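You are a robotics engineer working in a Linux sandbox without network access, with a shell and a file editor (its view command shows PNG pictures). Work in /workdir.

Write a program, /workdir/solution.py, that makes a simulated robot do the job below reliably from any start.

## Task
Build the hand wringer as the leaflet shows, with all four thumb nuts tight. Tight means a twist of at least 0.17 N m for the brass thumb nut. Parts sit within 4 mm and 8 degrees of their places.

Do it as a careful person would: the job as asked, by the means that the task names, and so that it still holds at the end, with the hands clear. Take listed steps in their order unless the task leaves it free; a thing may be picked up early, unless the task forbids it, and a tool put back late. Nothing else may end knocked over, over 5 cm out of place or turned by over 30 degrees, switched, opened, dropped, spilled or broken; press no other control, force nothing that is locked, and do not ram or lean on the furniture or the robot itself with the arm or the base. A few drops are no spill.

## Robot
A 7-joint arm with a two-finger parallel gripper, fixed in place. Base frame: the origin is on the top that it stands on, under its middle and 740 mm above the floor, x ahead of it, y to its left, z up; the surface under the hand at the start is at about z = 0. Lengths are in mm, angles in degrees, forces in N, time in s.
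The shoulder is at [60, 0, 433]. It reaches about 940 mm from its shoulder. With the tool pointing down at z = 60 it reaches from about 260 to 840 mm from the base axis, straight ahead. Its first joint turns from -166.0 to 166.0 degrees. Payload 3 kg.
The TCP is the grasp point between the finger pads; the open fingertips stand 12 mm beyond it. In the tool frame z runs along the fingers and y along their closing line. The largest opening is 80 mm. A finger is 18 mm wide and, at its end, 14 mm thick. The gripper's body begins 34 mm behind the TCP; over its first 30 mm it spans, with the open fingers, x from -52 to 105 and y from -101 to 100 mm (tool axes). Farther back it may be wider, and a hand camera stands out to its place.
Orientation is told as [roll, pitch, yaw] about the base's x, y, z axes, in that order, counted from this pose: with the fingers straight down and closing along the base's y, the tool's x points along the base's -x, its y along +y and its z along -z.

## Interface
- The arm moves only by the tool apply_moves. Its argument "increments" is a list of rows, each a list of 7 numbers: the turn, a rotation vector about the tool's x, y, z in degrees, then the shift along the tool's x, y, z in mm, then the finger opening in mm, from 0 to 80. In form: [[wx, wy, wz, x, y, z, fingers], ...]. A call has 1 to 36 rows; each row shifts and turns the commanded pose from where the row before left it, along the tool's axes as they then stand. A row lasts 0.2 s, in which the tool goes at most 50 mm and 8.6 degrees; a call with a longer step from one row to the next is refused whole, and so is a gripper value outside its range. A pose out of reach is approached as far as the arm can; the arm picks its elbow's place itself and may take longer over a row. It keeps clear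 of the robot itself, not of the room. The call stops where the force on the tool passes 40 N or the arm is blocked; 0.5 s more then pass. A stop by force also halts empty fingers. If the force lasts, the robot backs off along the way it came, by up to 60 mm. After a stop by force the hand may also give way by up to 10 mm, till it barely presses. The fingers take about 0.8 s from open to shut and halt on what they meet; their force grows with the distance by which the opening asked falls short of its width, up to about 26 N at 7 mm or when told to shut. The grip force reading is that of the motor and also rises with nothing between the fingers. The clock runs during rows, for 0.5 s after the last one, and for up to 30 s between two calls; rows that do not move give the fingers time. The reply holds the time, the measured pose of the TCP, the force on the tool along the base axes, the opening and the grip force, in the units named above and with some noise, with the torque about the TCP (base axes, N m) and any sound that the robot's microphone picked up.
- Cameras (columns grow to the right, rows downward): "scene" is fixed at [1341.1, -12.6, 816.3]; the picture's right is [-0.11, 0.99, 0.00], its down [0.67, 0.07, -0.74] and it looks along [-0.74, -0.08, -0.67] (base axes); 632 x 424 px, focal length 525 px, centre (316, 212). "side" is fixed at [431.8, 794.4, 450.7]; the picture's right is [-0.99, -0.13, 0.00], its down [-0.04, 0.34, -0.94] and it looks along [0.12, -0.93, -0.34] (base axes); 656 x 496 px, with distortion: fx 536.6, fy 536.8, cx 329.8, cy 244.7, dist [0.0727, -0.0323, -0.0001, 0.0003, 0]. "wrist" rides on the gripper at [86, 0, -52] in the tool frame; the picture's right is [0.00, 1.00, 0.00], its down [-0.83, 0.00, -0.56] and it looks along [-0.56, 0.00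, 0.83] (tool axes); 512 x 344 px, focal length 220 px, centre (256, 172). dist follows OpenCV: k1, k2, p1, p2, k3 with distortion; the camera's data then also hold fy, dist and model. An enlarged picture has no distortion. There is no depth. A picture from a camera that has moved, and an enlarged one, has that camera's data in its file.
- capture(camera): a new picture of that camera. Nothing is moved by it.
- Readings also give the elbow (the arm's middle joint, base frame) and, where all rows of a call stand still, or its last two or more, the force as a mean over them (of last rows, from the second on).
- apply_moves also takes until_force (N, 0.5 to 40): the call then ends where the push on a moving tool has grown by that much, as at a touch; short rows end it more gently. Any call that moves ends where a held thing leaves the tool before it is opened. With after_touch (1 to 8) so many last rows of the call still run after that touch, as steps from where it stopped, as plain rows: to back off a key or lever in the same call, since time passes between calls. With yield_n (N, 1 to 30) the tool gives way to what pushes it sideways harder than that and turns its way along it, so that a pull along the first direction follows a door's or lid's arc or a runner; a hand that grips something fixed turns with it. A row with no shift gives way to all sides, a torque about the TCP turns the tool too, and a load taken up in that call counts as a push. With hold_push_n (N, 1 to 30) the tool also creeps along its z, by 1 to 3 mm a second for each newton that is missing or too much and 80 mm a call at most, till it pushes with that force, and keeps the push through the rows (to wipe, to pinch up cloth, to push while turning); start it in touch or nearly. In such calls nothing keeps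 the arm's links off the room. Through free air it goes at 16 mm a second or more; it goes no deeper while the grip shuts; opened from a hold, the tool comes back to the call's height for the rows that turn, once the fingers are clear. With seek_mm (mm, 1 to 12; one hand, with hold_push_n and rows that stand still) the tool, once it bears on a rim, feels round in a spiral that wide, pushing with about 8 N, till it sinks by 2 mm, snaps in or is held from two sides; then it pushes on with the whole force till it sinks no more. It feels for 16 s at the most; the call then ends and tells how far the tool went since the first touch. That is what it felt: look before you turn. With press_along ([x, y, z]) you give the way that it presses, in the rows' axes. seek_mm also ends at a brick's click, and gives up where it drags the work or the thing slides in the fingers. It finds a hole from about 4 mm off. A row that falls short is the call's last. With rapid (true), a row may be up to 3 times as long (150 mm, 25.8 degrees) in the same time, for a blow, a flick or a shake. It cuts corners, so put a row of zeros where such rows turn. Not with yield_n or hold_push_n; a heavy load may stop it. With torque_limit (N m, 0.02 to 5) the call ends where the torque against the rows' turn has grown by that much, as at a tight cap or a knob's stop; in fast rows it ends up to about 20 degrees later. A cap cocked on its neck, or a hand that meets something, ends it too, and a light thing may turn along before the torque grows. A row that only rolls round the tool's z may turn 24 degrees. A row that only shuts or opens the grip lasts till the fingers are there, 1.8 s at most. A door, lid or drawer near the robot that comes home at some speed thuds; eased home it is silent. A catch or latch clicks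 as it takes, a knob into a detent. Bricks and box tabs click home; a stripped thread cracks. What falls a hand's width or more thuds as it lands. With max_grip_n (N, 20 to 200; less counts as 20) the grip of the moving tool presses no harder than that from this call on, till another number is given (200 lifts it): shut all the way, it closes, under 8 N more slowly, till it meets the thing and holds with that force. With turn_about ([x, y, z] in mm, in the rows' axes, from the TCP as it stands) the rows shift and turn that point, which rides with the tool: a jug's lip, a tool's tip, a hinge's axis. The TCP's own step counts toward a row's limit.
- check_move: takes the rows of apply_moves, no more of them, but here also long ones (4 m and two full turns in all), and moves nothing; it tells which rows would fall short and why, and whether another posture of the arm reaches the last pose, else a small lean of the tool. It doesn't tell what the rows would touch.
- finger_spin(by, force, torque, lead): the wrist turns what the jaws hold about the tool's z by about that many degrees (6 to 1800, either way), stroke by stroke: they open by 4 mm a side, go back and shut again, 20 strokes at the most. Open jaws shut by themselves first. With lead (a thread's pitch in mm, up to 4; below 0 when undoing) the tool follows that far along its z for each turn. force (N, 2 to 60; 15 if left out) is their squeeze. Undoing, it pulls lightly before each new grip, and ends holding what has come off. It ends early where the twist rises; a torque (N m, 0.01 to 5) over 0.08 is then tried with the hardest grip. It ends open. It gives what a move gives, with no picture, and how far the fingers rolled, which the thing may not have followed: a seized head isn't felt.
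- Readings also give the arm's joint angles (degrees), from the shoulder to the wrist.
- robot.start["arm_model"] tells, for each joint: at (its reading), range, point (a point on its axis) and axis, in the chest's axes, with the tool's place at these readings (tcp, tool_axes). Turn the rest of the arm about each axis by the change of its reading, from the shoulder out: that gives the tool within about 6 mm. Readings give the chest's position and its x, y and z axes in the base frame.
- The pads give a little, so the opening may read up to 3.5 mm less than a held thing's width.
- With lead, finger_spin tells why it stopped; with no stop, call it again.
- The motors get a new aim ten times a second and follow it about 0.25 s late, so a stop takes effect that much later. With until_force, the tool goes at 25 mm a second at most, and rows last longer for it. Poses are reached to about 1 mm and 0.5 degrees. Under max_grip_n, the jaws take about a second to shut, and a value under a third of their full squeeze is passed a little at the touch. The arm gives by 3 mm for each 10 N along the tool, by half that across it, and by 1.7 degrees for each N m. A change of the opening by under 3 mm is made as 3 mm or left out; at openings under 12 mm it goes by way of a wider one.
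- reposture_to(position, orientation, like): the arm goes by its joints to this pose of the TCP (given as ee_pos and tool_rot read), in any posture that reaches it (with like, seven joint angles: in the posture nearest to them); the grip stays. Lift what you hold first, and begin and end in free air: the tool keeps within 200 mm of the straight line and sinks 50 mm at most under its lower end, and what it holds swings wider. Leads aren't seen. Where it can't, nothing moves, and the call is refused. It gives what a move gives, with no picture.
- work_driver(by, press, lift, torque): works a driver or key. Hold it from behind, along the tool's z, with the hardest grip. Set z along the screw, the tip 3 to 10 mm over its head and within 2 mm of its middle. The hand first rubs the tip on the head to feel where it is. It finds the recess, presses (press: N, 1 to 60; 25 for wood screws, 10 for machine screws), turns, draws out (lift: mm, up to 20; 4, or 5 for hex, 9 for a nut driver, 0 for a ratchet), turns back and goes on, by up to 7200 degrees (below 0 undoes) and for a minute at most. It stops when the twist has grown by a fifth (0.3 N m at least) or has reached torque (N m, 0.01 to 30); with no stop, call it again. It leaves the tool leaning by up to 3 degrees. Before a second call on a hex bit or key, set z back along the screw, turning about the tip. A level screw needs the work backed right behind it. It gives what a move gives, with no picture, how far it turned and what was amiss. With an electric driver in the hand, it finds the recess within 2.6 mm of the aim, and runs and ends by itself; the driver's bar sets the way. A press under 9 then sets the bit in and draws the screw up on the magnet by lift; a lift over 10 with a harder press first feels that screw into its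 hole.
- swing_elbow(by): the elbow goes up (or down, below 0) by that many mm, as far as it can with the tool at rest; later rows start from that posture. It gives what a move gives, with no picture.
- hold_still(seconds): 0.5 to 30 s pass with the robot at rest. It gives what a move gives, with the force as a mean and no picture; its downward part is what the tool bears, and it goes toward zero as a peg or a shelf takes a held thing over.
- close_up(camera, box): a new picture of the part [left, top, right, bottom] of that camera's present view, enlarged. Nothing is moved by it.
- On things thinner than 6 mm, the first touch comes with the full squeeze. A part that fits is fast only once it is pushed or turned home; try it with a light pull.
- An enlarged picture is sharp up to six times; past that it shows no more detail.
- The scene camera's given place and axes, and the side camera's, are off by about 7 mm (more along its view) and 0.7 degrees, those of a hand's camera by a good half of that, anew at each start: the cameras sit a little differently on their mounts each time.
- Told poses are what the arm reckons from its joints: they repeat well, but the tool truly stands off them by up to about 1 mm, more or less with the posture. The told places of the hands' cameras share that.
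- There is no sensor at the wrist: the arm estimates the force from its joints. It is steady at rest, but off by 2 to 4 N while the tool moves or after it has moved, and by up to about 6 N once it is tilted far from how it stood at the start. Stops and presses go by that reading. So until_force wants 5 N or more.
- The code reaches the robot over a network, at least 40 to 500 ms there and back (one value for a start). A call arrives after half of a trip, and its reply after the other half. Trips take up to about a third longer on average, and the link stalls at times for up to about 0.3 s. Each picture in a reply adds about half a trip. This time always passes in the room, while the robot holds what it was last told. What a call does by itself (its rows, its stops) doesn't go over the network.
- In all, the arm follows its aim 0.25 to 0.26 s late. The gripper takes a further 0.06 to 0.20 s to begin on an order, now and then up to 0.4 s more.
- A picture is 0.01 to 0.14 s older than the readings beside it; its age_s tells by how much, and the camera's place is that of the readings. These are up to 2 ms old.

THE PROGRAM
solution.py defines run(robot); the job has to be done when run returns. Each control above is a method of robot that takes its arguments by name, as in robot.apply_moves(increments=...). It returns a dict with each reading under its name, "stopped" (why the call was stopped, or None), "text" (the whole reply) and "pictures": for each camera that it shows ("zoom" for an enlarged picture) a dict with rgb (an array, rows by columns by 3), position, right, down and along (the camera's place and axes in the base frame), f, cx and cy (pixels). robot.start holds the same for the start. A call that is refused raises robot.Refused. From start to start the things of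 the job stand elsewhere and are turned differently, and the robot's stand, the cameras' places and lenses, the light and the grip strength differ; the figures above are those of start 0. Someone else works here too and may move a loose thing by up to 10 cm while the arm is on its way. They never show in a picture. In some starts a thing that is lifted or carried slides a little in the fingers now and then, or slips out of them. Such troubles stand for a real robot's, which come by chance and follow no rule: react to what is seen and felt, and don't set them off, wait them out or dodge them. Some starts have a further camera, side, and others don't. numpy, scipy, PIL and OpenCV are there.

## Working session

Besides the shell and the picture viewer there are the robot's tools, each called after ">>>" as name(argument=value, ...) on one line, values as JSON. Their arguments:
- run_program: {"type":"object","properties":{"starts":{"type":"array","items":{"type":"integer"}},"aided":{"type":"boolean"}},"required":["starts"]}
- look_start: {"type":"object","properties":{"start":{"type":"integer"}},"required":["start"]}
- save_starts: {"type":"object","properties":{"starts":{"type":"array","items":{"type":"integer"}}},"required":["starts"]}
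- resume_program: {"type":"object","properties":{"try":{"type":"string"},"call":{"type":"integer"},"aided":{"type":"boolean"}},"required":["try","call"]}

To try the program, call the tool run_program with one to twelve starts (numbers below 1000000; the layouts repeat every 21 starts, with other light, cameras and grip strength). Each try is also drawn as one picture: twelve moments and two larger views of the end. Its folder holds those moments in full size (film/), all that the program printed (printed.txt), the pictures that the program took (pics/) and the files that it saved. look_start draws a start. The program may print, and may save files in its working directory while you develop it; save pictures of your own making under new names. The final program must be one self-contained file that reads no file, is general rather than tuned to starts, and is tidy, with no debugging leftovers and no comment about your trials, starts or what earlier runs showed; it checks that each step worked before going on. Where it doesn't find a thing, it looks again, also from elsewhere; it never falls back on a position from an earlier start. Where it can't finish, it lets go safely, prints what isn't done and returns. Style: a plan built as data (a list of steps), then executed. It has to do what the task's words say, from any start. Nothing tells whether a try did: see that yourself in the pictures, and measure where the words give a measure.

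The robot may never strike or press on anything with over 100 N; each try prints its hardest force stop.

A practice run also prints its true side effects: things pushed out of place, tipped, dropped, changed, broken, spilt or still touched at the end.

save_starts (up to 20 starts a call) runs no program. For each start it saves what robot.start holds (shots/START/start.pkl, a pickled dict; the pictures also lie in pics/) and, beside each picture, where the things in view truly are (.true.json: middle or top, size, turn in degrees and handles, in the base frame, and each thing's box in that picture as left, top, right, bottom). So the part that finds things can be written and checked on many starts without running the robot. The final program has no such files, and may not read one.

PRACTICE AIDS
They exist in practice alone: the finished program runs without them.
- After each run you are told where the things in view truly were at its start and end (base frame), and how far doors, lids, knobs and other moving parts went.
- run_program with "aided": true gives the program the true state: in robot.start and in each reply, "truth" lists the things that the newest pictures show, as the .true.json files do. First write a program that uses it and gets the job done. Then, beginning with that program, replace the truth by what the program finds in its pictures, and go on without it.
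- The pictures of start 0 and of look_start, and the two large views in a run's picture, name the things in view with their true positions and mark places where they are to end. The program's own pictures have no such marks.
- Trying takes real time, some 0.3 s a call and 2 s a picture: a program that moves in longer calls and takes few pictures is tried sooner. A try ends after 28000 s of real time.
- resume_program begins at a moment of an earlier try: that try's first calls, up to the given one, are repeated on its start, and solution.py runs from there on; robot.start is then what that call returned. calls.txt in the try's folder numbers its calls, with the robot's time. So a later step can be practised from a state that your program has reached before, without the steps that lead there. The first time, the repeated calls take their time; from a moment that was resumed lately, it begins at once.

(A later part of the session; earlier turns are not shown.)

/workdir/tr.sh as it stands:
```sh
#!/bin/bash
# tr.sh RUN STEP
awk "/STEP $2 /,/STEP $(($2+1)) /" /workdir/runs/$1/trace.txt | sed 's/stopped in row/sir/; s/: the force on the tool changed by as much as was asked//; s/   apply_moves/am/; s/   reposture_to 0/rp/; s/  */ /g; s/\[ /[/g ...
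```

```bash
cd /workdir && ./tr.sh 043_start8 0 | awk -F'[][]' '$2>=94' | head -60; echo; ./tr.sh 043_start6 0 | awk -F'[][]' '$2>=100' | head -64
```

```text
[94] am 15 10.0 t147 [248.1 48.2 18.8] [0.1 20.1 51.4] F [2.4 -1.9 0.2] w 68.4 g 0.1 
[95] am 1 t149 [248.4 47.4 19. ] [0.1 20.1 51.5] F [2.9 -1.7 -0.5] w 55.2 g 34.4 
[96] am 7 25 t151 [248.2 46.9 49.2] [0.1 20.1 51.5] F [1.8 -1.7 -1.5] w 55.2 g 33.9 
[97] am 13 t154 [324.2 65.4 215.1] [0.1 20. 51.5] F [2. -3.2 -1.7] w 55.0 g 32.4 
[98] rp t158 [556.2 -264.5 214.6] [0.1 20.1 -45.8] F [1.8 -0.4 -1.7] w 55.0 g 32.9 
[99] am 3 t159 [555.9 -264.7 183.5] [0.1 20.1 -45.8] F [1.5 -0.9 -1.3] w 55.0 g 32.6 
[100] am 6 t162 [609.6 -213. 183. ] [0.1 20.1 -45.8] F [1.9 1. -0.2] w 55.0 g 33.0 
[102] fit 46 drip tray pic 42 score 0.67 at [610.14 -213. 164.02] yaw -45.2 d [0.53 0.35 0.08] [0.12 0.74 0.56] 0.0s
[102] fit 47 drip tray pic 42 score 0.65 at [609.47 -212.14 160.13] yaw -46.2 d [-0.54 0.47 -3.8 ] [0.35 1.15 -0.46] 0.2s
[103] fit 48 frame pic 43 score 0.73 at [555.49 -265.23 -0.29] yaw 134.2 d [0.07 0.13 -0.29] [0. -0.02 0.09] 0.4s
[104] am 8 t166 [554. -264.7 180.2] [-0.3 19.3 -46.5] F [2.4 -0.3 -0.5] w 55.0 g 33.0 
[105] am 29 10.0 t173 [554. -265. 39.2] [-0.3 19.3 -46.5] F [1.8 -1. -0.4] w 55.0 g 33.1 
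[107] fit 49 drip tray pic 44 score 0.69 at [554.3 -265.35 20.6 ] yaw -45.7 d [0.28 -0. -0.05] [-0.11 0.47 0.06] 0.1s
[107] fit 50 drip tray pic 44 score 0.72 at [554.34 -265.38 20.41] yaw -45.7 d [0.33 0.01 -0.24] [-0.19 0.92 0.1 ] 0.7s
[108] fit 51 frame pic 45 score 0.75 at [555.36 -265.13 0.27] yaw 134.2 d [0.16 0.03 0.27] [-0.03 -0.04 -0.03] 0.8s
[109] am 1 t176 [554.1 -265.9 37.1] [0.1 19.2 -46.3] F [3.8 -1.8 1.6] w 55.0 g 33.2 
[110] am 8 12 t178 [554.5 -266.1 32.3] [0.1 18.7 -46.3] F [2.9 0.7 8.5] w 55.0 g 32.6 
[111] am 5 t195 [555.9 -264.7 32.5] [-0.8 17.2 -45.9] F [-6.6 -11.4 10.4] w 55.0 g 33.3 
[112] am 1 12 t196 [555.8 -264.8 32.3] [-0.4 17.2 -45.8] F [-11.8 -9.2 19. ] w 55.0 g 33.2 
[112] SETBACK the drip tray doesn't go into its seat
[113] am 6 15 t198 [556.8 -258.8 52.3] [-0.4 17.4 -45.3] F [2.2 -1.9 -0.5] w 55.0 g 33.6 
[114] am 11 t201 [557.7 -254.4 210.8] [0. 17.7 -44.7] F [2.8 -0.4 -2.5] w 55.0 g 33.3 
[115] rp t202 [555.2 -265.7 184.3] [-0.1 20.2 -45.7] F [2. -1.2 0.5] w 55.0 g 33.5 
[116] am 5 t204 [609.5 -213.8 184.7] [-0.1 20.2 -45.7] F [2.2 -0.6 -0.9] w 55.0 g 33.1 
[118] fit 52 drip tray pic 46 score 0.67 at [609.4 -213.87 166.19] yaw -45.2 d [-0.43 -0.04 0.22] [-0.09 1.62 -0.23] 0.1s
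[118] fit 53 drip tray pic 46 score 0.71 at [609.47 -213.89 165.77] yaw -45.1 d [-0.36 0. -0.2 ] [-0.12 2.77 -0.12] 0.6s
[119] fit 54 frame pic 47 score 0.74 at [555.65 -265.31 -0.11] yaw 134.2 d [-0.33 -0.08 -0.11] [0.01 -0.01 0. ] 0.9s
[120] am 8 t208 [554.5 -264.7 180.6] [0. 17.3 -46.1] F [3.7 -0.3 -0.3] w 55.0 g 33.3 
[121] am 29 10.0 t215 [554. -263.8 41. ] [-0.1 17. -46.1] F [1.6 -0.6 1.1] w 38.5 g 0.0 sir 29: the held thing left the tool 
[121] SETBACK the drip tray has slipped out of the jaws
[122] am 6 15 t217 [554. -263.6 66.5] [-0.1 17. -46.1] F [1.3 -0.6 -0.3] w 0.0 g 27.2 
[123] rp t219 [553.6 -269.9 172.8] [0.1 19.9 -88.1] F [1.5 -0.6 0.3] w 0.0 g 26.3 
[125] fit 55 frame pic 48 score 0.71 at [555.38 -265.28 -0.37] yaw 134.2 d [0.21 0.17 -0.37] [0.04 -0.02 -0.04] 1.0s
[126] fit 56 drip tray pic 49 score 0.90 at [554.6 -263.18 13.07] yaw 133.8 d [2.05 -0.89 -0.57] [1.14 -1.77 -0.39] 0.6s
[126] inspect drip tray [0.9 2.34 2.14]
[126] STEP 1 lower block at (-112, 0) real 339

[100] am 7 25 t191 [604.4 114.7 58.4] [0.2 20. -5.7] F [-0.5 -1.4 -2.7] w 55.2 g 39.0 
[101] am 11 t194 [604.6 114.5 214.4] [0.2 20. -5.6] F [0.2 -1.4 -2.1] w 55.2 g 38.9 
[102] rp t196 [518. -84.7 214.8] [0. 19.9 0.9] F [0.4 0. 0.2] w 55.2 g 38.9 
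[103] am 3 t198 [518.5 -84.5 184.1] [0. 19.9 0.9] F [1. -0.6 0.4] w 55.2 g 38.5 
[104] am 5 t200 [516.9 -9.9 184.1] [-0.2 19.9 0.7] F [-0.1 -1.7 -0.5] w 24.2 g 0.0 sir 5: the held thing left the tool 
[104] SETBACK the drip tray has slipped out of the jaws
[105] am 6 15 t202 [516.6 -9.8 209.2] [-0.2 19.9 0.8] F [0.1 0. -1.6] w 0.0 g 30.3 
[106] rp t203 [500.5 -28.2 262.8] [0.2 20. -3.1] F [-0.2 -0.9 -2.6] w 0.0 g 29.8 
[109] rp t208 [489.2 -21.7 201.3] [-0.1 0. -70.9] F [0. -1.5 0.9] w 0.0 g 30.4 
[112] rp t214 [472.6 -142.9 201. ] [0.2 0. 48.9] F [0.8 0.9 -0.1] w 0.0 g 29.9 
[115] rp t219 [571.4 -129.9 200.8] [0.2 -0.2 139.3] F [-1.5 -0.9 -0.3] w 0.0 g 29.8 
[117] examine 36 drip tray 3 score 0.56 [521. -87. 22.6] up [0.03 -0.03 1. ] 8s
[117] truth wringer frame [517.0, -85.0, 75.0] tilt 0
[117] truth drip tray [520.0, -87.0, 21.0] tilt 176
[118] am 1 t228 [571.3 -130.2 200.8] [0.2 -0.2 139.2] F [-1.2 -0.9 -0.3] w 68.1 g 0.1 
[119] rp t232 [557.6 -81.4 215.3] [-1.8 17.9 2.2] F [0.3 -2.4 -1.2] w 68.1 g 0.1 
[120] am 6 t234 [557.4 -81.3 149. ] [-1.8 17.9 2.3] F [-0.5 -1.1 0.4] w 68.1 g 0.1 
[122] fit 37 drip tray pic 38 score 0.53 at [519.66 -86.86 16.43] yaw 3.0 d [-1.52 0.43 0.41] [0. -0.02 0.36] 0.4s
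[123] am 5 t239 [540.6 -83.6 102.6] [-1.8 18. 2.3] F [-0.7 -0.1 1.3] w 68.1 g 0.1 
[124] am 15 10.0 t243 [518.6 -87.1 35. ] [-1.8 17.9 2.3] F [0.2 -0.5 1.2] w 68.1 g 0.1 
[125] am 1 t245 [518.8 -87.1 35. ] [-1.8 17.9 2.3] F [0.4 -0.4 3.3] w 55.3 g 38.4 
[126] am 7 25 t247 [518.4 -87.3 64.6] [-1.8 17.9 2.3] F [-0.9 -0.6 -0.8] w 55.3 g 38.1 
[127] am 11 t250 [517. -87.2 214.5] [-1.7 17.9 2.3] F [0.1 -0.9 -2.9] w 55.3 g 38.6 
[128] rp t251 [517.9 -84.3 183.4] [-0.2 20.1 1. ] F [0.1 -0.9 0.1] w 55.3 g 38.5 
[129] am 6 t253 [516.9 -9.3 183.1] [-0.2 20.1 1. ] F [0. -1.8 -1.3] w 55.3 g 39.0 
[131] fit 38 drip tray pic 39 score 0.43 at [516.38 -10.1 164.43] yaw 1.3 d [-0.61 -0.5 -0.01] [-0.17 0.02 0.24] 0.2s
[131] fit 39 drip tray pic 39 score 0.49 at [518.44 -10.29 163.41] yaw 1.4 d [1.45 -0.72 -1.03] [-0.5 -0.37 0.36] 0.5s
[132] fit 40 frame pic 40 score 0.80 at [517.94 -84.5 -0.23] yaw -178.9 d [0.38 0.04 -0.23] [-0.01 0.02 0.07] 1.9s
[133] am 8 t259 [517.7 -84. 180.1] [0.3 20.5 0.7] F [0.2 1.3 -1.3] w 55.3 g 38.8 
[134] am 29 10.0 t266 [517.1 -82.7 37.6] [0.2 20.4 0.7] F [0.2 -0.6 1.1] w 55.3 g 39.0 
[136] fit 41 drip tray pic 41 score 0.33 at [517.8 -83.05 18.66] yaw 1.0 d [-0.06 -0.01 -0.33] [0.03 -0.16 0.05] 0.2s
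[136] fit 42 drip tray pic 41 score 0.47 at [516.18 -83.39 17.19] yaw 0.7 d [-1.7 -0.32 -1.8 ] [-0.28 1.01 -0.29] 0.8s
[137] fit 43 frame pic 42 score 0.84 at [517.83 -84.56 -0.08] yaw -178.9 d [0.11 0.05 -0.08] [-0.06 0.02 -0.03] 1.3s
[138] am 1 t270 [517.7 -82.4 36.4] [1. 19.7 1.4] F [-1.5 -1.6 1.1] w 55.3 g 39.0 
[139] am 7 12 t272 [518.5 -83.4 34.1] [1.2 19.1 1.6] F [-1.1 -3. 2.5] w 55.3 g 38.6 sir 7 
[140] am 4 12 t274 [518.4 -83.3 34.1] [1. 19.3 1.3] F [-1.2 -2.3 1.3] w 55.3 g 38.3 sir 4 
[141] am 5 t282 [515.3 -85.2 31.1] [2.6 20. 1.6] F [-0.8 0.6 2. ] w 55.3 g 39.1 sir 5: it sank and bears again, or is held from two sides 
[142] am 1 12 t284 [515.3 -85.3 31.1] [2.6 20. 1.5] F [-0.6 0.3 -0.5] w 55.3 g 38.6 
[143] am 1 t285 [515.6 -85.7 30.3] [2.5 20. 1.4] F [-0.5 -3. 1.7] w 61.6 g 1.2 
[144] am 5 15 t287 [516. -85.8 54.8] [2.6 20. 1.5] F [0.2 -0.4 -0.7] w 61.3 g 0.1 
[145] am 10 t290 [515.6 -85.7 199.5] [2.6 19.9 1.5] F [0.4 -1.6 -0.6] w 61.3 g 0.0 
[146] rp t291 [524. -89.1 167.7] [0.1 20.2 -10.3] F [0. -0.6 -0.3] w 61.3 g 0.2 
[148] fit 44 frame pic 43 score 0.74 at [518.14 -84.38 0.14] yaw -178.9 d [-0.32 -0.17 0.14] [-0.03 0.02 0.02] 1.3s
[149] fit 45 drip tray pic 44 score 0.53 at [515.27 -84.66 13.9 ] yaw 0.8 d [-2.87 -0.22 -0.24] [0.16 -0.43 -0.33] 0.4s
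[149] inspect drip tray [0.53 3.04 0.57]
[149] STEP 1 lower block at (-112, 0) real 393
```

```bash
cd /workdir && ./tr.sh 043_start9 2 | awk -F'[][]' '$2>=138 && $2<=243' | head -100
```

```text
[138] am 3 t245 [535. 26.1 53.5] [-0.1 -0.2 44.9] F [1.4 -0.7 -0.5] w 31.2 g 0.2 
[139] am 8 10.0 t247 [535.2 25.7 14.5] [-0.1 -0.2 44.9] F [0.2 -0.8 -1.7] w 31.2 g 0.0 
[140] am 1 t248 [535.1 25.8 14.6] [-0.1 -0.2 44.9] F [0.2 -0.6 -1.5] w 22.2 g 29.0 
[141] am 7 25 t250 [534.6 25.4 44.3] [-0.1 -0.2 44.9] F [0.9 -1.2 -4.2] w 22.2 g 29.2 
[142] am 12 t252 [535.2 25.6 102.8] [-0.1 -0.2 44.9] F [0.1 -1.3 -1. ] w 0.0 g 21.9 sir 5: the held thing left the tool 
[142] SETBACK the lower block has slipped out of the jaws
[143] am 6 15 t254 [534.8 25.7 128.1] [-0.1 -0.2 44.9] F [0.1 -0.5 -1.6] w 0.0 g 22.0 
[144] rp t256 [520.7 0.3 266.1] [0. 19.9 32.4] F [0.1 1.3 -1.7] w 0.0 g 21.4 
[147] rp t259 [476.9 -19.7 144.9] [-0.1 0.2 30.6] F [0.5 1.2 0.3] w 0.0 g 22.2 
[150] rp t264 [484.8 41. 145. ] [-0.1 -0.2 -59.1] F [-0.8 -0.1 -1.3] w 0.0 g 21.9 
[153] rp t271 [537.5 -27.8 145. ] [-0.1 -0.1 120.5] F [-0.3 0.8 -2.3] w 0.0 g 21.3 
[155] examine 53 lower block 3 score 0.84 [513. 6.8 6.6] up [0.01 -0.01 -1. ] 46s
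[156] am 1 t290 [537.5 -27.8 145. ] [-0.1 -0.1 121. ] F [-0.3 1. -2.8] w 35.0 g 0.1 
[157] rp t292 [557.9 -3.4 215.5] [0.3 -29. 166.7] F [-0.2 -0.6 -0.5] w 35.0 g 0.1 
[158] am 12 t295 [557. -3.8 73.9] [0.3 -29. 166.6] F [-0.1 -1.4 0.4] w 35.0 g 0.1 
[160] fit 54 lower block pic 50 score 0.67 at [513.13 6.37 13.91] yaw 76.3 d [-0.36 0.21 0.09] [0.3 0. 0.37] 0.6s
[161] am 3 t298 [545.8 -1.2 51.5] [0. -28.9 166.4] F [-0.5 0.2 -1.2] w 35.0 g 0.0 
[162] am 8 10.0 t300 [526.8 2.9 17.5] [0. -28.9 166.4] F [0.6 -0.6 -0.1] w 35.0 g 0.1 
[163] am 1 t302 [526.5 3. 17.1] [0. -28.9 166.4] F [0.5 -0.5 -0.1] w 22.1 g 29.3 
[164] am 6 25 t304 [526.9 3.3 46.4] [0. -28.9 166.4] F [1.6 -0.7 -2.5] w 22.1 g 28.2 
[165] rp t309 [458.5 30.3 215.1] [0.2 51.1 40.4] F [1.3 2.1 -2.7] w 22.1 g 28.9 
[166] am 13 t312 [457.9 29.5 62.2] [0.2 51.1 39.9] F [0.4 -0.3 -1.6] w 22.1 g 29.3 
[167] am 11 7 t316 [458.9 30.2 32.7] [0.1 51. 39.9] F [1.5 0.1 2.1] w 22.1 g 28.5 sir 11 
[168] am 1 7 t317 [458.8 30.4 32.7] [0.2 51.1 39.9] F [1. 0. 2.4] w 22.1 g 29.4 sir 1 
[169] am 1 t318 [458.8 30.4 32.6] [0.2 51.1 39.9] F [1.2 -0.1 1.8] w 28.1 g 0.2 
[170] am 4 15 t319 [470. 40.3 45.3] [0.2 51. 39.9] F [-0.5 -0.9 -0.7] w 28.1 g 0.1 
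[171] am 3 t321 [496.8 62.2 74.4] [0.2 51. 39.9] F [0.5 -0.1 -2.3] w 28.1 g 0.0 
[172] rp t324 [410.4 17.5 151.3] [0.2 0. 3.8] F [0.8 1.3 -2.9] w 28.1 g 0.0 
[175] rp t328 [459.8 -17.2 150.6] [0. -0.2 93.7] F [-1.7 1.3 -1.1] w 28.1 g 0.1 
[178] rp t333 [494.8 32.9 150.3] [0.1 0.1 -176.1] F [-0.9 -2.8 -2.9] w 28.1 g 0.1 
[180] examine 55 lower block 3 score 0.76 [454.7 27.8 16.8] up [-0. 1. 0.] 39s
[180] truth lower block [455.0, 28.0, 17.0] tilt 90
[181] am 1 t352 [494.8 32.9 150.4] [0.1 0.1 -176.3] F [-0.9 -2.8 -2.8] w 35.1 g 0.0 
[182] rp t356 [455.2 27.7 90.9] [-0.1 -0.1 39.8] F [-0.3 0.9 -0.5] w 35.1 g 0.1 
[184] fit 56 lower block pic 54 score 0.79 at [459.35 31.86 17.43] yaw -50.5 d [-0.2 0.43 0.83] [0.14 -0.15 0.07] 0.7s
[185] am 3 t359 [454.2 27.4 65.1] [-0.1 -0.1 39.8] F [-0.9 -0.4 -1.2] w 35.1 g 0.1 
[186] am 8 10.0 t361 [453.9 27.3 26. ] [-0.1 0. 39.8] F [-0.1 0.1 -0.3] w 35.1 g 0.0 
[187] am 1 t363 [453.8 27.3 26.1] [-0.1 0. 39.3] F [-0.5 0. 0.3] w 22.8 g 29.5 
[188] am 7 25 t365 [453.8 27.8 56.5] [-0.1 0. 39.3] F [-1.2 -0.4 -4.3] w 22.8 g 29.6 
[189] rp t368 [443.1 37.1 56.1] [-0.1 0.1 129.8] F [0.5 0.1 -2.8] w 22.8 g 29.0 
[190] am 11 7 t371 [443.8 36.6 26.1] [-0.2 0.1 129.8] F [0.8 -0.2 0. ] w 22.8 g 29.5 sir 11 
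[191] am 1 7 t372 [443.4 36.8 26.1] [-0.2 0.1 129.8] F [1.8 0.8 4.7] w 22.8 g 28.9 
[192] am 1 t374 [443.3 36.8 26. ] [-0.1 0. 129.8] F [0.7 -0.2 -0.9] w 27.8 g 0.0 
[193] am 5 15 t375 [442.6 37.3 46.3] [-0.1 0.1 129.8] F [0.5 -1. -3.1] w 27.8 g 0.1 
[194] am 4 t377 [442.1 37.6 91.1] [-0.1 0. 129.8] F [0.3 0.2 -2.1] w 27.8 g 0.0 
[195] rp t378 [471.8 5. 150.5] [0. 0.1 125.6] F [-1. 1.9 -2.1] w 27.8 g 0.1 
[198] rp t383 [410.6 8.3 150.5] [-0.1 -0.2 35.4] F [2.1 0.7 -2.3] w 27.8 g 0.1 
[201] rp t388 [414.9 68.7 149.9] [-0.2 0. -54.4] F [0.3 -1.9 -0.3] w 27.8 g 0.0 
[203] examine 57 lower block 3 score 0.84 [442.2 38.3 17.2] up [0. 1. -0.] 43s
[203] truth lower block [443.0, 38.0, 17.0] tilt 90
[204] am 1 t406 [414.3 69. 150.7] [-0.2 0. -54.3] F [0.7 -1.4 -1.6] w 34.8 g 0.1 
[205] rp t412 [465. 10.8 215.5] [0.2 -29.2 129.7] F [-0.7 -0.1 -1.5] w 34.8 g 0.0 
[206] am 11 t415 [465.1 11.2 85.6] [0.3 -29.2 129.7] F [-0.1 -1.4 0.7] w 34.8 g 0.1 
[208] fit 58 lower block pic 58 score 0.86 at [438.11 43.29 17.34] yaw 39.4 d [0.06 0.34 0.5 ] [-0.15 -0.5 0.16] 0.2s
[209] am 3 t418 [456.5 20.5 63.4] [0.1 -28.7 129.2] F [0. -2.3 1.3] w 34.8 g 0.1 
[210] am 8 10.0 t420 [444.8 34.9 28.9] [0.1 -28.7 129.2] F [0.1 -2.5 1.7] w 34.8 g 0.0 
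[211] am 1 t421 [444.8 34.9 28.9] [0.2 -28.7 129.2] F [0.2 -2.6 1.9] w 22.4 g 28.9 
[212] am 7 25 t423 [444.4 35.5 58.7] [0.2 -28.8 129.2] F [0. -0.5 -2.6] w 22.4 g 28.9 
[213] rp t429 [432.4 66.7 215. ] [0.1 51.1 40.1] F [0.4 0.8 -4.1] w 22.4 g 29.1 
[214] am 15 t431 [432. 66.8 129.1] [0.1 51.2 40.1] F [-0.3 1.2 -0.3] w 0.0 g 22.6 sir 8: the held thing left the tool 
[214] SETBACK the lower block has slipped out of the jaws
[215] am 6 15 t433 [432.1 66.7 153.6] [0.1 51.1 40.1] F [0.8 0.7 -2.7] w 0.0 g 23.2 
[216] rp t435 [418.1 30. 266.2] [0. 20. 37.3] F [0. 0.6 -1.4] w 0.0 g 22.4 
[219] rp t439 [424.7 80. 143.8] [0.1 0.3 46.3] F [-0.7 -1.1 2.4] w 0.0 g 23.1 
[222] rp t444 [416.5 139.9 143.7] [-0.1 0. -43.9] F [-0.5 -1.1 -1.4] w 0.0 g 22.5 
[225] rp t451 [485.1 87.8 143.9] [0.2 -0.2 136.2] F [-1.6 1.9 -1.1] w 0.0 g 22.8 
[227] examine 59 lower block 3 score 0.81 [454.2 113. 7.2] up [0.01 0.01 1. ] 22s
[227] truth lower block [455.0, 113.0, 7.0] tilt 0
[228] am 1 t467 [485. 87.9 143.9] [0.2 -0.2 136.2] F [-1.7 1.9 -1.1] w 35.0 g 0.0 
[229] rp t469 [454.5 113.1 79.6] [0.1 0.2 95.8] F [0.6 0.1 0.1] w 35.0 g 0.0 
[231] fit 60 lower block pic 63 score 0.78 at [453.67 112.73 0.59] yaw 5.6 d [-0.55 -0.23 0.59] [0.11 -0. -0.18] 0.6s
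[232] am 3 t472 [453.9 112.6 53.4] [0. -0.1 95.5] F [-0.6 0.3 -0.6] w 35.0 g 0.1 
[233] am 8 10.0 t474 [454.2 112.8 25.7] [-0.1 -0.1 95.6] F [-0.2 -0.6 0.4] w 35.0 g 0.0 sir 8 
[234] am 3 10.0 t476 [454.6 112.9 25.6] [-0.1 -0.1 95.6] F [0.3 -0.1 0.6] w 34.9 g 0.1 sir 3 
[234] SETBACK something is in the way of the jaws at the lower block
[235] am 6 15 t478 [453.4 112.5 50.4] [0. -0.1 95.6] F [0.9 0. -2.5] w 35.0 g 0.0 
[236] am 1 t479 [453.4 112.5 50.2] [0. -0.1 95.6] F [0.9 0. -2.4] w 35.0 g 0.1 
[237] rp t484 [453.7 112.3 79.4] [0.2 0. -84.3] F [0.6 -0.4 -1. ] w 35.0 g 0.1 
[239] fit 61 lower block pic 64 score 0.83 at [453.63 113.14 0.56] yaw 5.8 d [-0. 0.43 0.56] [0.06 0.01 0.24] 0.7s
[240] am 3 t487 [453.6 113. 53.7] [0.2 0. -84.2] F [-0.4 0.9 -0.7] w 35.0 g 0.1 
[241] am 8 10.0 t489 [454. 113.1 25.7] [0.3 0. -84.2] F [-1. -0.6 -0.5] w 35.0 g 0.0 sir 8 
[242] am 3 10.0 t490 [454.4 113.2 25.8] [0.3 0. -84.2] F [-0.4 0.4 -2.3] w 35.0 g 0.1 sir 3 
[242] SETBACK something is in the way of the jaws at the lower block
[243] am 5 15 t492 [453.8 113.1 50.6] [-0.2 0.3 -84.2] F [0. -0.2 -3.5] w 35.0 g 0.0 
```

```bash
cd /workdir && ./tr.sh 043_start1 16 | head -24; echo; ./tr.sh 043_start17 8 | head -22; echo; ./tr.sh 043_start5 8 | head -18
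```

```text
[642] STEP 16 feed board at (0, -54) real 1810
[643] am 1 t1286 [526.1 154.5 225.4] [0. 20.1 -42.1] F [-1.2 0.1 0.3] w 50.2 g 0.1 
[644] rp t1291 [537.4 331.3 133.5] [-0.1 15. -178.1] F [-1.6 -2.3 3.5] w 50.2 g 0.1 
[646] fit 194 feed board pic 158 score 0.90 at [603.12 334.34 0.53] yaw 1.9 d [-0.23 0.39 0.53] [-0. 0.02 -0.04] 0.1s
[647] am 5 t1295 [550.3 332.8 87.2] [-0.2 14.9 -178.1] F [-1.7 0.4 3.9] w 50.2 g 0.1 
[648] am 15 10.0 t1299 [567.6 333.7 20.7] [-0.2 14.9 -178.2] F [-1.6 -2. 3.4] w 50.2 g 0.0 sir 15: the arm was blocked (forearm on something outside) 
[649] am 1 10.0 t1300 [568.1 336.1 21.6] [-0.5 15.2 -178.1] F [-1.9 -1.2 3.4] w 50.2 g 0.1 sir 1: the arm was blocked (forearm on something outside) 
[649] SETBACK something is in the way of the jaws at the feed board
[650] am 6 15 t1302 [568.1 335.5 46. ] [-0.4 15.2 -178.1] F [-3.9 -1.5 2.7] w 50.2 g 0.1 
[651] am 1 t1303 [568. 335.5 45.7] [-0.4 15.2 -178.1] F [-3.9 -1.5 2.7] w 50.2 g 0.2 
[652] am 12 t1307 [569.4 334.2 214.1] [-0.4 15.2 -178.1] F [-1. -1.6 1.8] w 50.2 g 0.0 
[653] rp t1308 [536.6 332.3 132.9] [-0.1 14.9 -178.1] F [0.9 -0.4 4.1] w 50.2 g 0.1 
[655] fit 195 feed board pic 159 score 0.90 at [603.09 334.71 0.51] yaw 1.9 d [-0.02 0.36 0.51] [-0. 0.02 0.01] 0.1s
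[656] am 5 t1312 [549.7 333.2 86.7] [0. 14.8 -178.2] F [-2.1 -2.3 1.5] w 50.2 g 0.1 
[657] am 15 10.0 t1316 [568.5 336.4 20.6] [-0.3 15. -178.1] F [-2.4 -3.3 2.8] w 50.2 g 0.1 
[657] SETBACK something is in the way of the jaws at the feed board
[658] am 6 15 t1318 [568.5 336.9 45.6] [-0.1 14.8 -178.2] F [-2.6 -3.8 0.8] w 50.2 g 0.1 
[659] am 1 t1319 [568.8 336.7 45.5] [-0.1 14.8 -178.2] F [-2.3 -3.8 1.1] w 50.2 g 0.1 
[660] am 12 t1322 [568.1 336.4 214.1] [0. 14.9 -178.2] F [-1.8 -1.4 0. ] w 50.2 g 0.1 
[661] rp t1323 [536.8 333.2 132.8] [-0.1 14.9 -178.1] F [-1.4 -1.7 3.4] w 50.2 g 0.1 
[663] fit 196 feed board pic 160 score 0.90 at [603.05 334.46 0.49] yaw 1.9 d [-0.05 -0.25 0.49] [-0. 0.01 -0.01] 0.1s
[664] am 5 t1327 [549. 332.6 86.7] [0. 14.8 -178.1] F [-2. -2.2 3.7] w 50.2 g 0.0 
[665] am 15 10.0 t1331 [568.9 335.8 20.5] [-0.2 15. -178.1] F [-0.9 -2.8 2.1] w 50.2 g 0.1 
[665] SETBACK something is in the way of the jaws at the feed board

[369] STEP 8 rubber buffer at (112, 0) real 778
[370] am 1 t662 [557.3 -324.7 188.2] [-0.1 20. 84.7] F [-1. -2.6 0. ] w 31.5 g 0.0 
[371] rp t665 [361. 120.8 81. ] [-0.2 -0.1 89.9] F [0.2 1. -1.3] w 31.5 g 0.0 
[373] fit 113 rubber buffer pic 94 score 0.80 at [361.77 120.74 -0.2 ] yaw 0.0 d [0.71 0.25 -0.2 ] [0.12 0.05 -0. ] 0.1s
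[374] am 3 t668 [361.8 120.3 54.5] [-0.1 -0.1 89.9] F [-0.7 -0.3 0.1] w 31.5 g 0.0 
[375] am 8 10.0 t670 [362.2 120.4 14.9] [-0.1 -0.1 89.9] F [-1.5 0.6 0.7] w 31.5 g 0.0 
[376] am 1 t672 [362.1 120.4 15. ] [-0.1 -0.1 89.9] F [-1.5 0.5 0.7] w 0.0 g 15.0 
[377] am 1 t673 [362.1 120.4 15. ] [-0.1 -0.1 89.9] F [-1.4 0.5 0.6] w 31.0 g 0.0 
[377] SETBACK the jaws have not closed on the rubber buffer
[378] am 5 15 t675 [362.6 120.3 39.8] [-0.1 -0.2 89.9] F [-0.7 -0.9 -1.1] w 31.0 g 0.1 
[379] am 1 t676 [362.5 120.3 39.7] [-0.1 -0.1 89.9] F [-0.9 -1. -1. ] w 31.0 g 0.1 
[380] am 12 t680 [361.6 119.6 215.2] [-0.1 -0.1 89.9] F [-0.4 0.5 -1.8] w 31.0 g 0.0 
[381] rp t682 [361.8 120.9 80.3] [-0.3 0.1 75.3] F [-0.1 0.4 0.3] w 31.0 g 0.1 
[383] fit 114 rubber buffer pic 95 score 0.02 at [353.84 115.72 0.04] yaw 0.0 d [-7.93 -5. 0.04] [0.01 -0. -0. ] 0.1s
[383] SETBACK the rubber buffer is no longer where it lay
[384] am 5 15 t685 [361.4 120.4 105.6] [-0.2 0.1 75.3] F [-0.9 -0.6 -1.2] w 31.0 g 0.1 
[385] rp t688 [386.3 105.3 274.7] [0. 19.9 111.6] F [0. -0.8 -2.1] w 31.0 g 0.1 
[388] rp t692 [366.1 174.7 146.8] [0. 0.1 95.8] F [0.7 0. -0.2] w 31.0 g 0.1 
[391] rp t696 [403. 224.1 146.7] [-0.2 -0.2 -174.1] F [-1.7 0.9 -1.8] w 31.0 g 0.1 
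[394] rp t704 [317.8 211.3 147.3] [0.1 -0.2 5.9] F [-0.1 0. -1.1] w 31.0 g 0.1 
[396] examine 115 rubber buffer 3 score 0.88 [360.7 217.9 7.7] up [-0.01 0. 1. ] 4s
[396] truth rubber buffer [361.0, 217.0, 8.0] tilt 0

[392] STEP 8 rubber buffer at (112, 0) real 950
[393] am 1 t676 [599.8 -327.8 186.9] [0. 20. 56.9] F [-2.6 1.1 -0.1] w 31.3 g 0.0 
[394] rp t678 [471.4 -2.7 215.4] [0. -0.1 60. ] F [-0.1 0.5 -0.8] w 31.3 g 0.2 
[395] am 12 t681 [471.4 -2.9 80.3] [0.2 0. 60. ] F [-0.9 1.1 -0.6] w 31.3 g 0.1 
[397] fit 121 rubber buffer pic 103 score 0.88 at [471.57 -2.63 -0.27] yaw 0.0 d [0.02 0.38 -0.27] [0.11 -0.06 -0. ] 0.1s
[398] am 3 t684 [471.5 -2.9 54.9] [0.2 -0.1 60. ] F [-0.9 1.5 -0.7] w 31.3 g 0.0 
[399] am 8 10.0 t686 [471.9 -2.9 15.5] [0.2 -0.1 60. ] F [-1.8 1.4 1.2] w 31.3 g 0.1 
[400] am 1 t687 [471.9 -2.9 15.5] [0.2 -0.1 60. ] F [-1.8 1.2 1.1] w 0.0 g 28.7 
[401] am 1 t688 [471.9 -2.9 15.5] [0.2 -0.1 60. ] F [-1.8 1.3 1.1] w 31.0 g 0.0 
[401] SETBACK the jaws have not closed on the rubber buffer
[402] am 6 15 t690 [471.8 -2.6 40.7] [0.2 -0.1 60. ] F [-1.2 0.4 -0.6] w 31.0 g 0.1 
[403] am 1 t691 [471.8 -3. 40.3] [0.2 -0.1 60. ] F [-1.3 0.6 -0.6] w 31.0 g 0.0 
[404] rp t692 [471.5 -2.7 80.2] [0.1 -0.2 44.9] F [-0.8 0.4 -1.3] w 31.0 g 0.1 
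[406] fit 122 rubber buffer pic 104 score 0.02 at [479.59 -8.28 -0.02] yaw 0.0 d [8.02 -5.63 -0.02] [0. 0. -0.] 0.1s
[406] SETBACK the rubber buffer is no longer where it lay
[407] am 5 15 t695 [471.6 -2.9 105.2] [0.1 -0.2 45.1] F [-0.8 0. -1.8] w 31.0 g 0.1 
[408] rp t697 [465.7 -22.8 272.5] [0. 19.9 60. ] F [-1.3 1.1 -1. ] w 31.0 g 0.1 
[411] rp t700 [449.7 -76.7 144. ] [0. 0. -11.5] F [-0.8 0.9 0.7] w 31.0 g 0.1 
```

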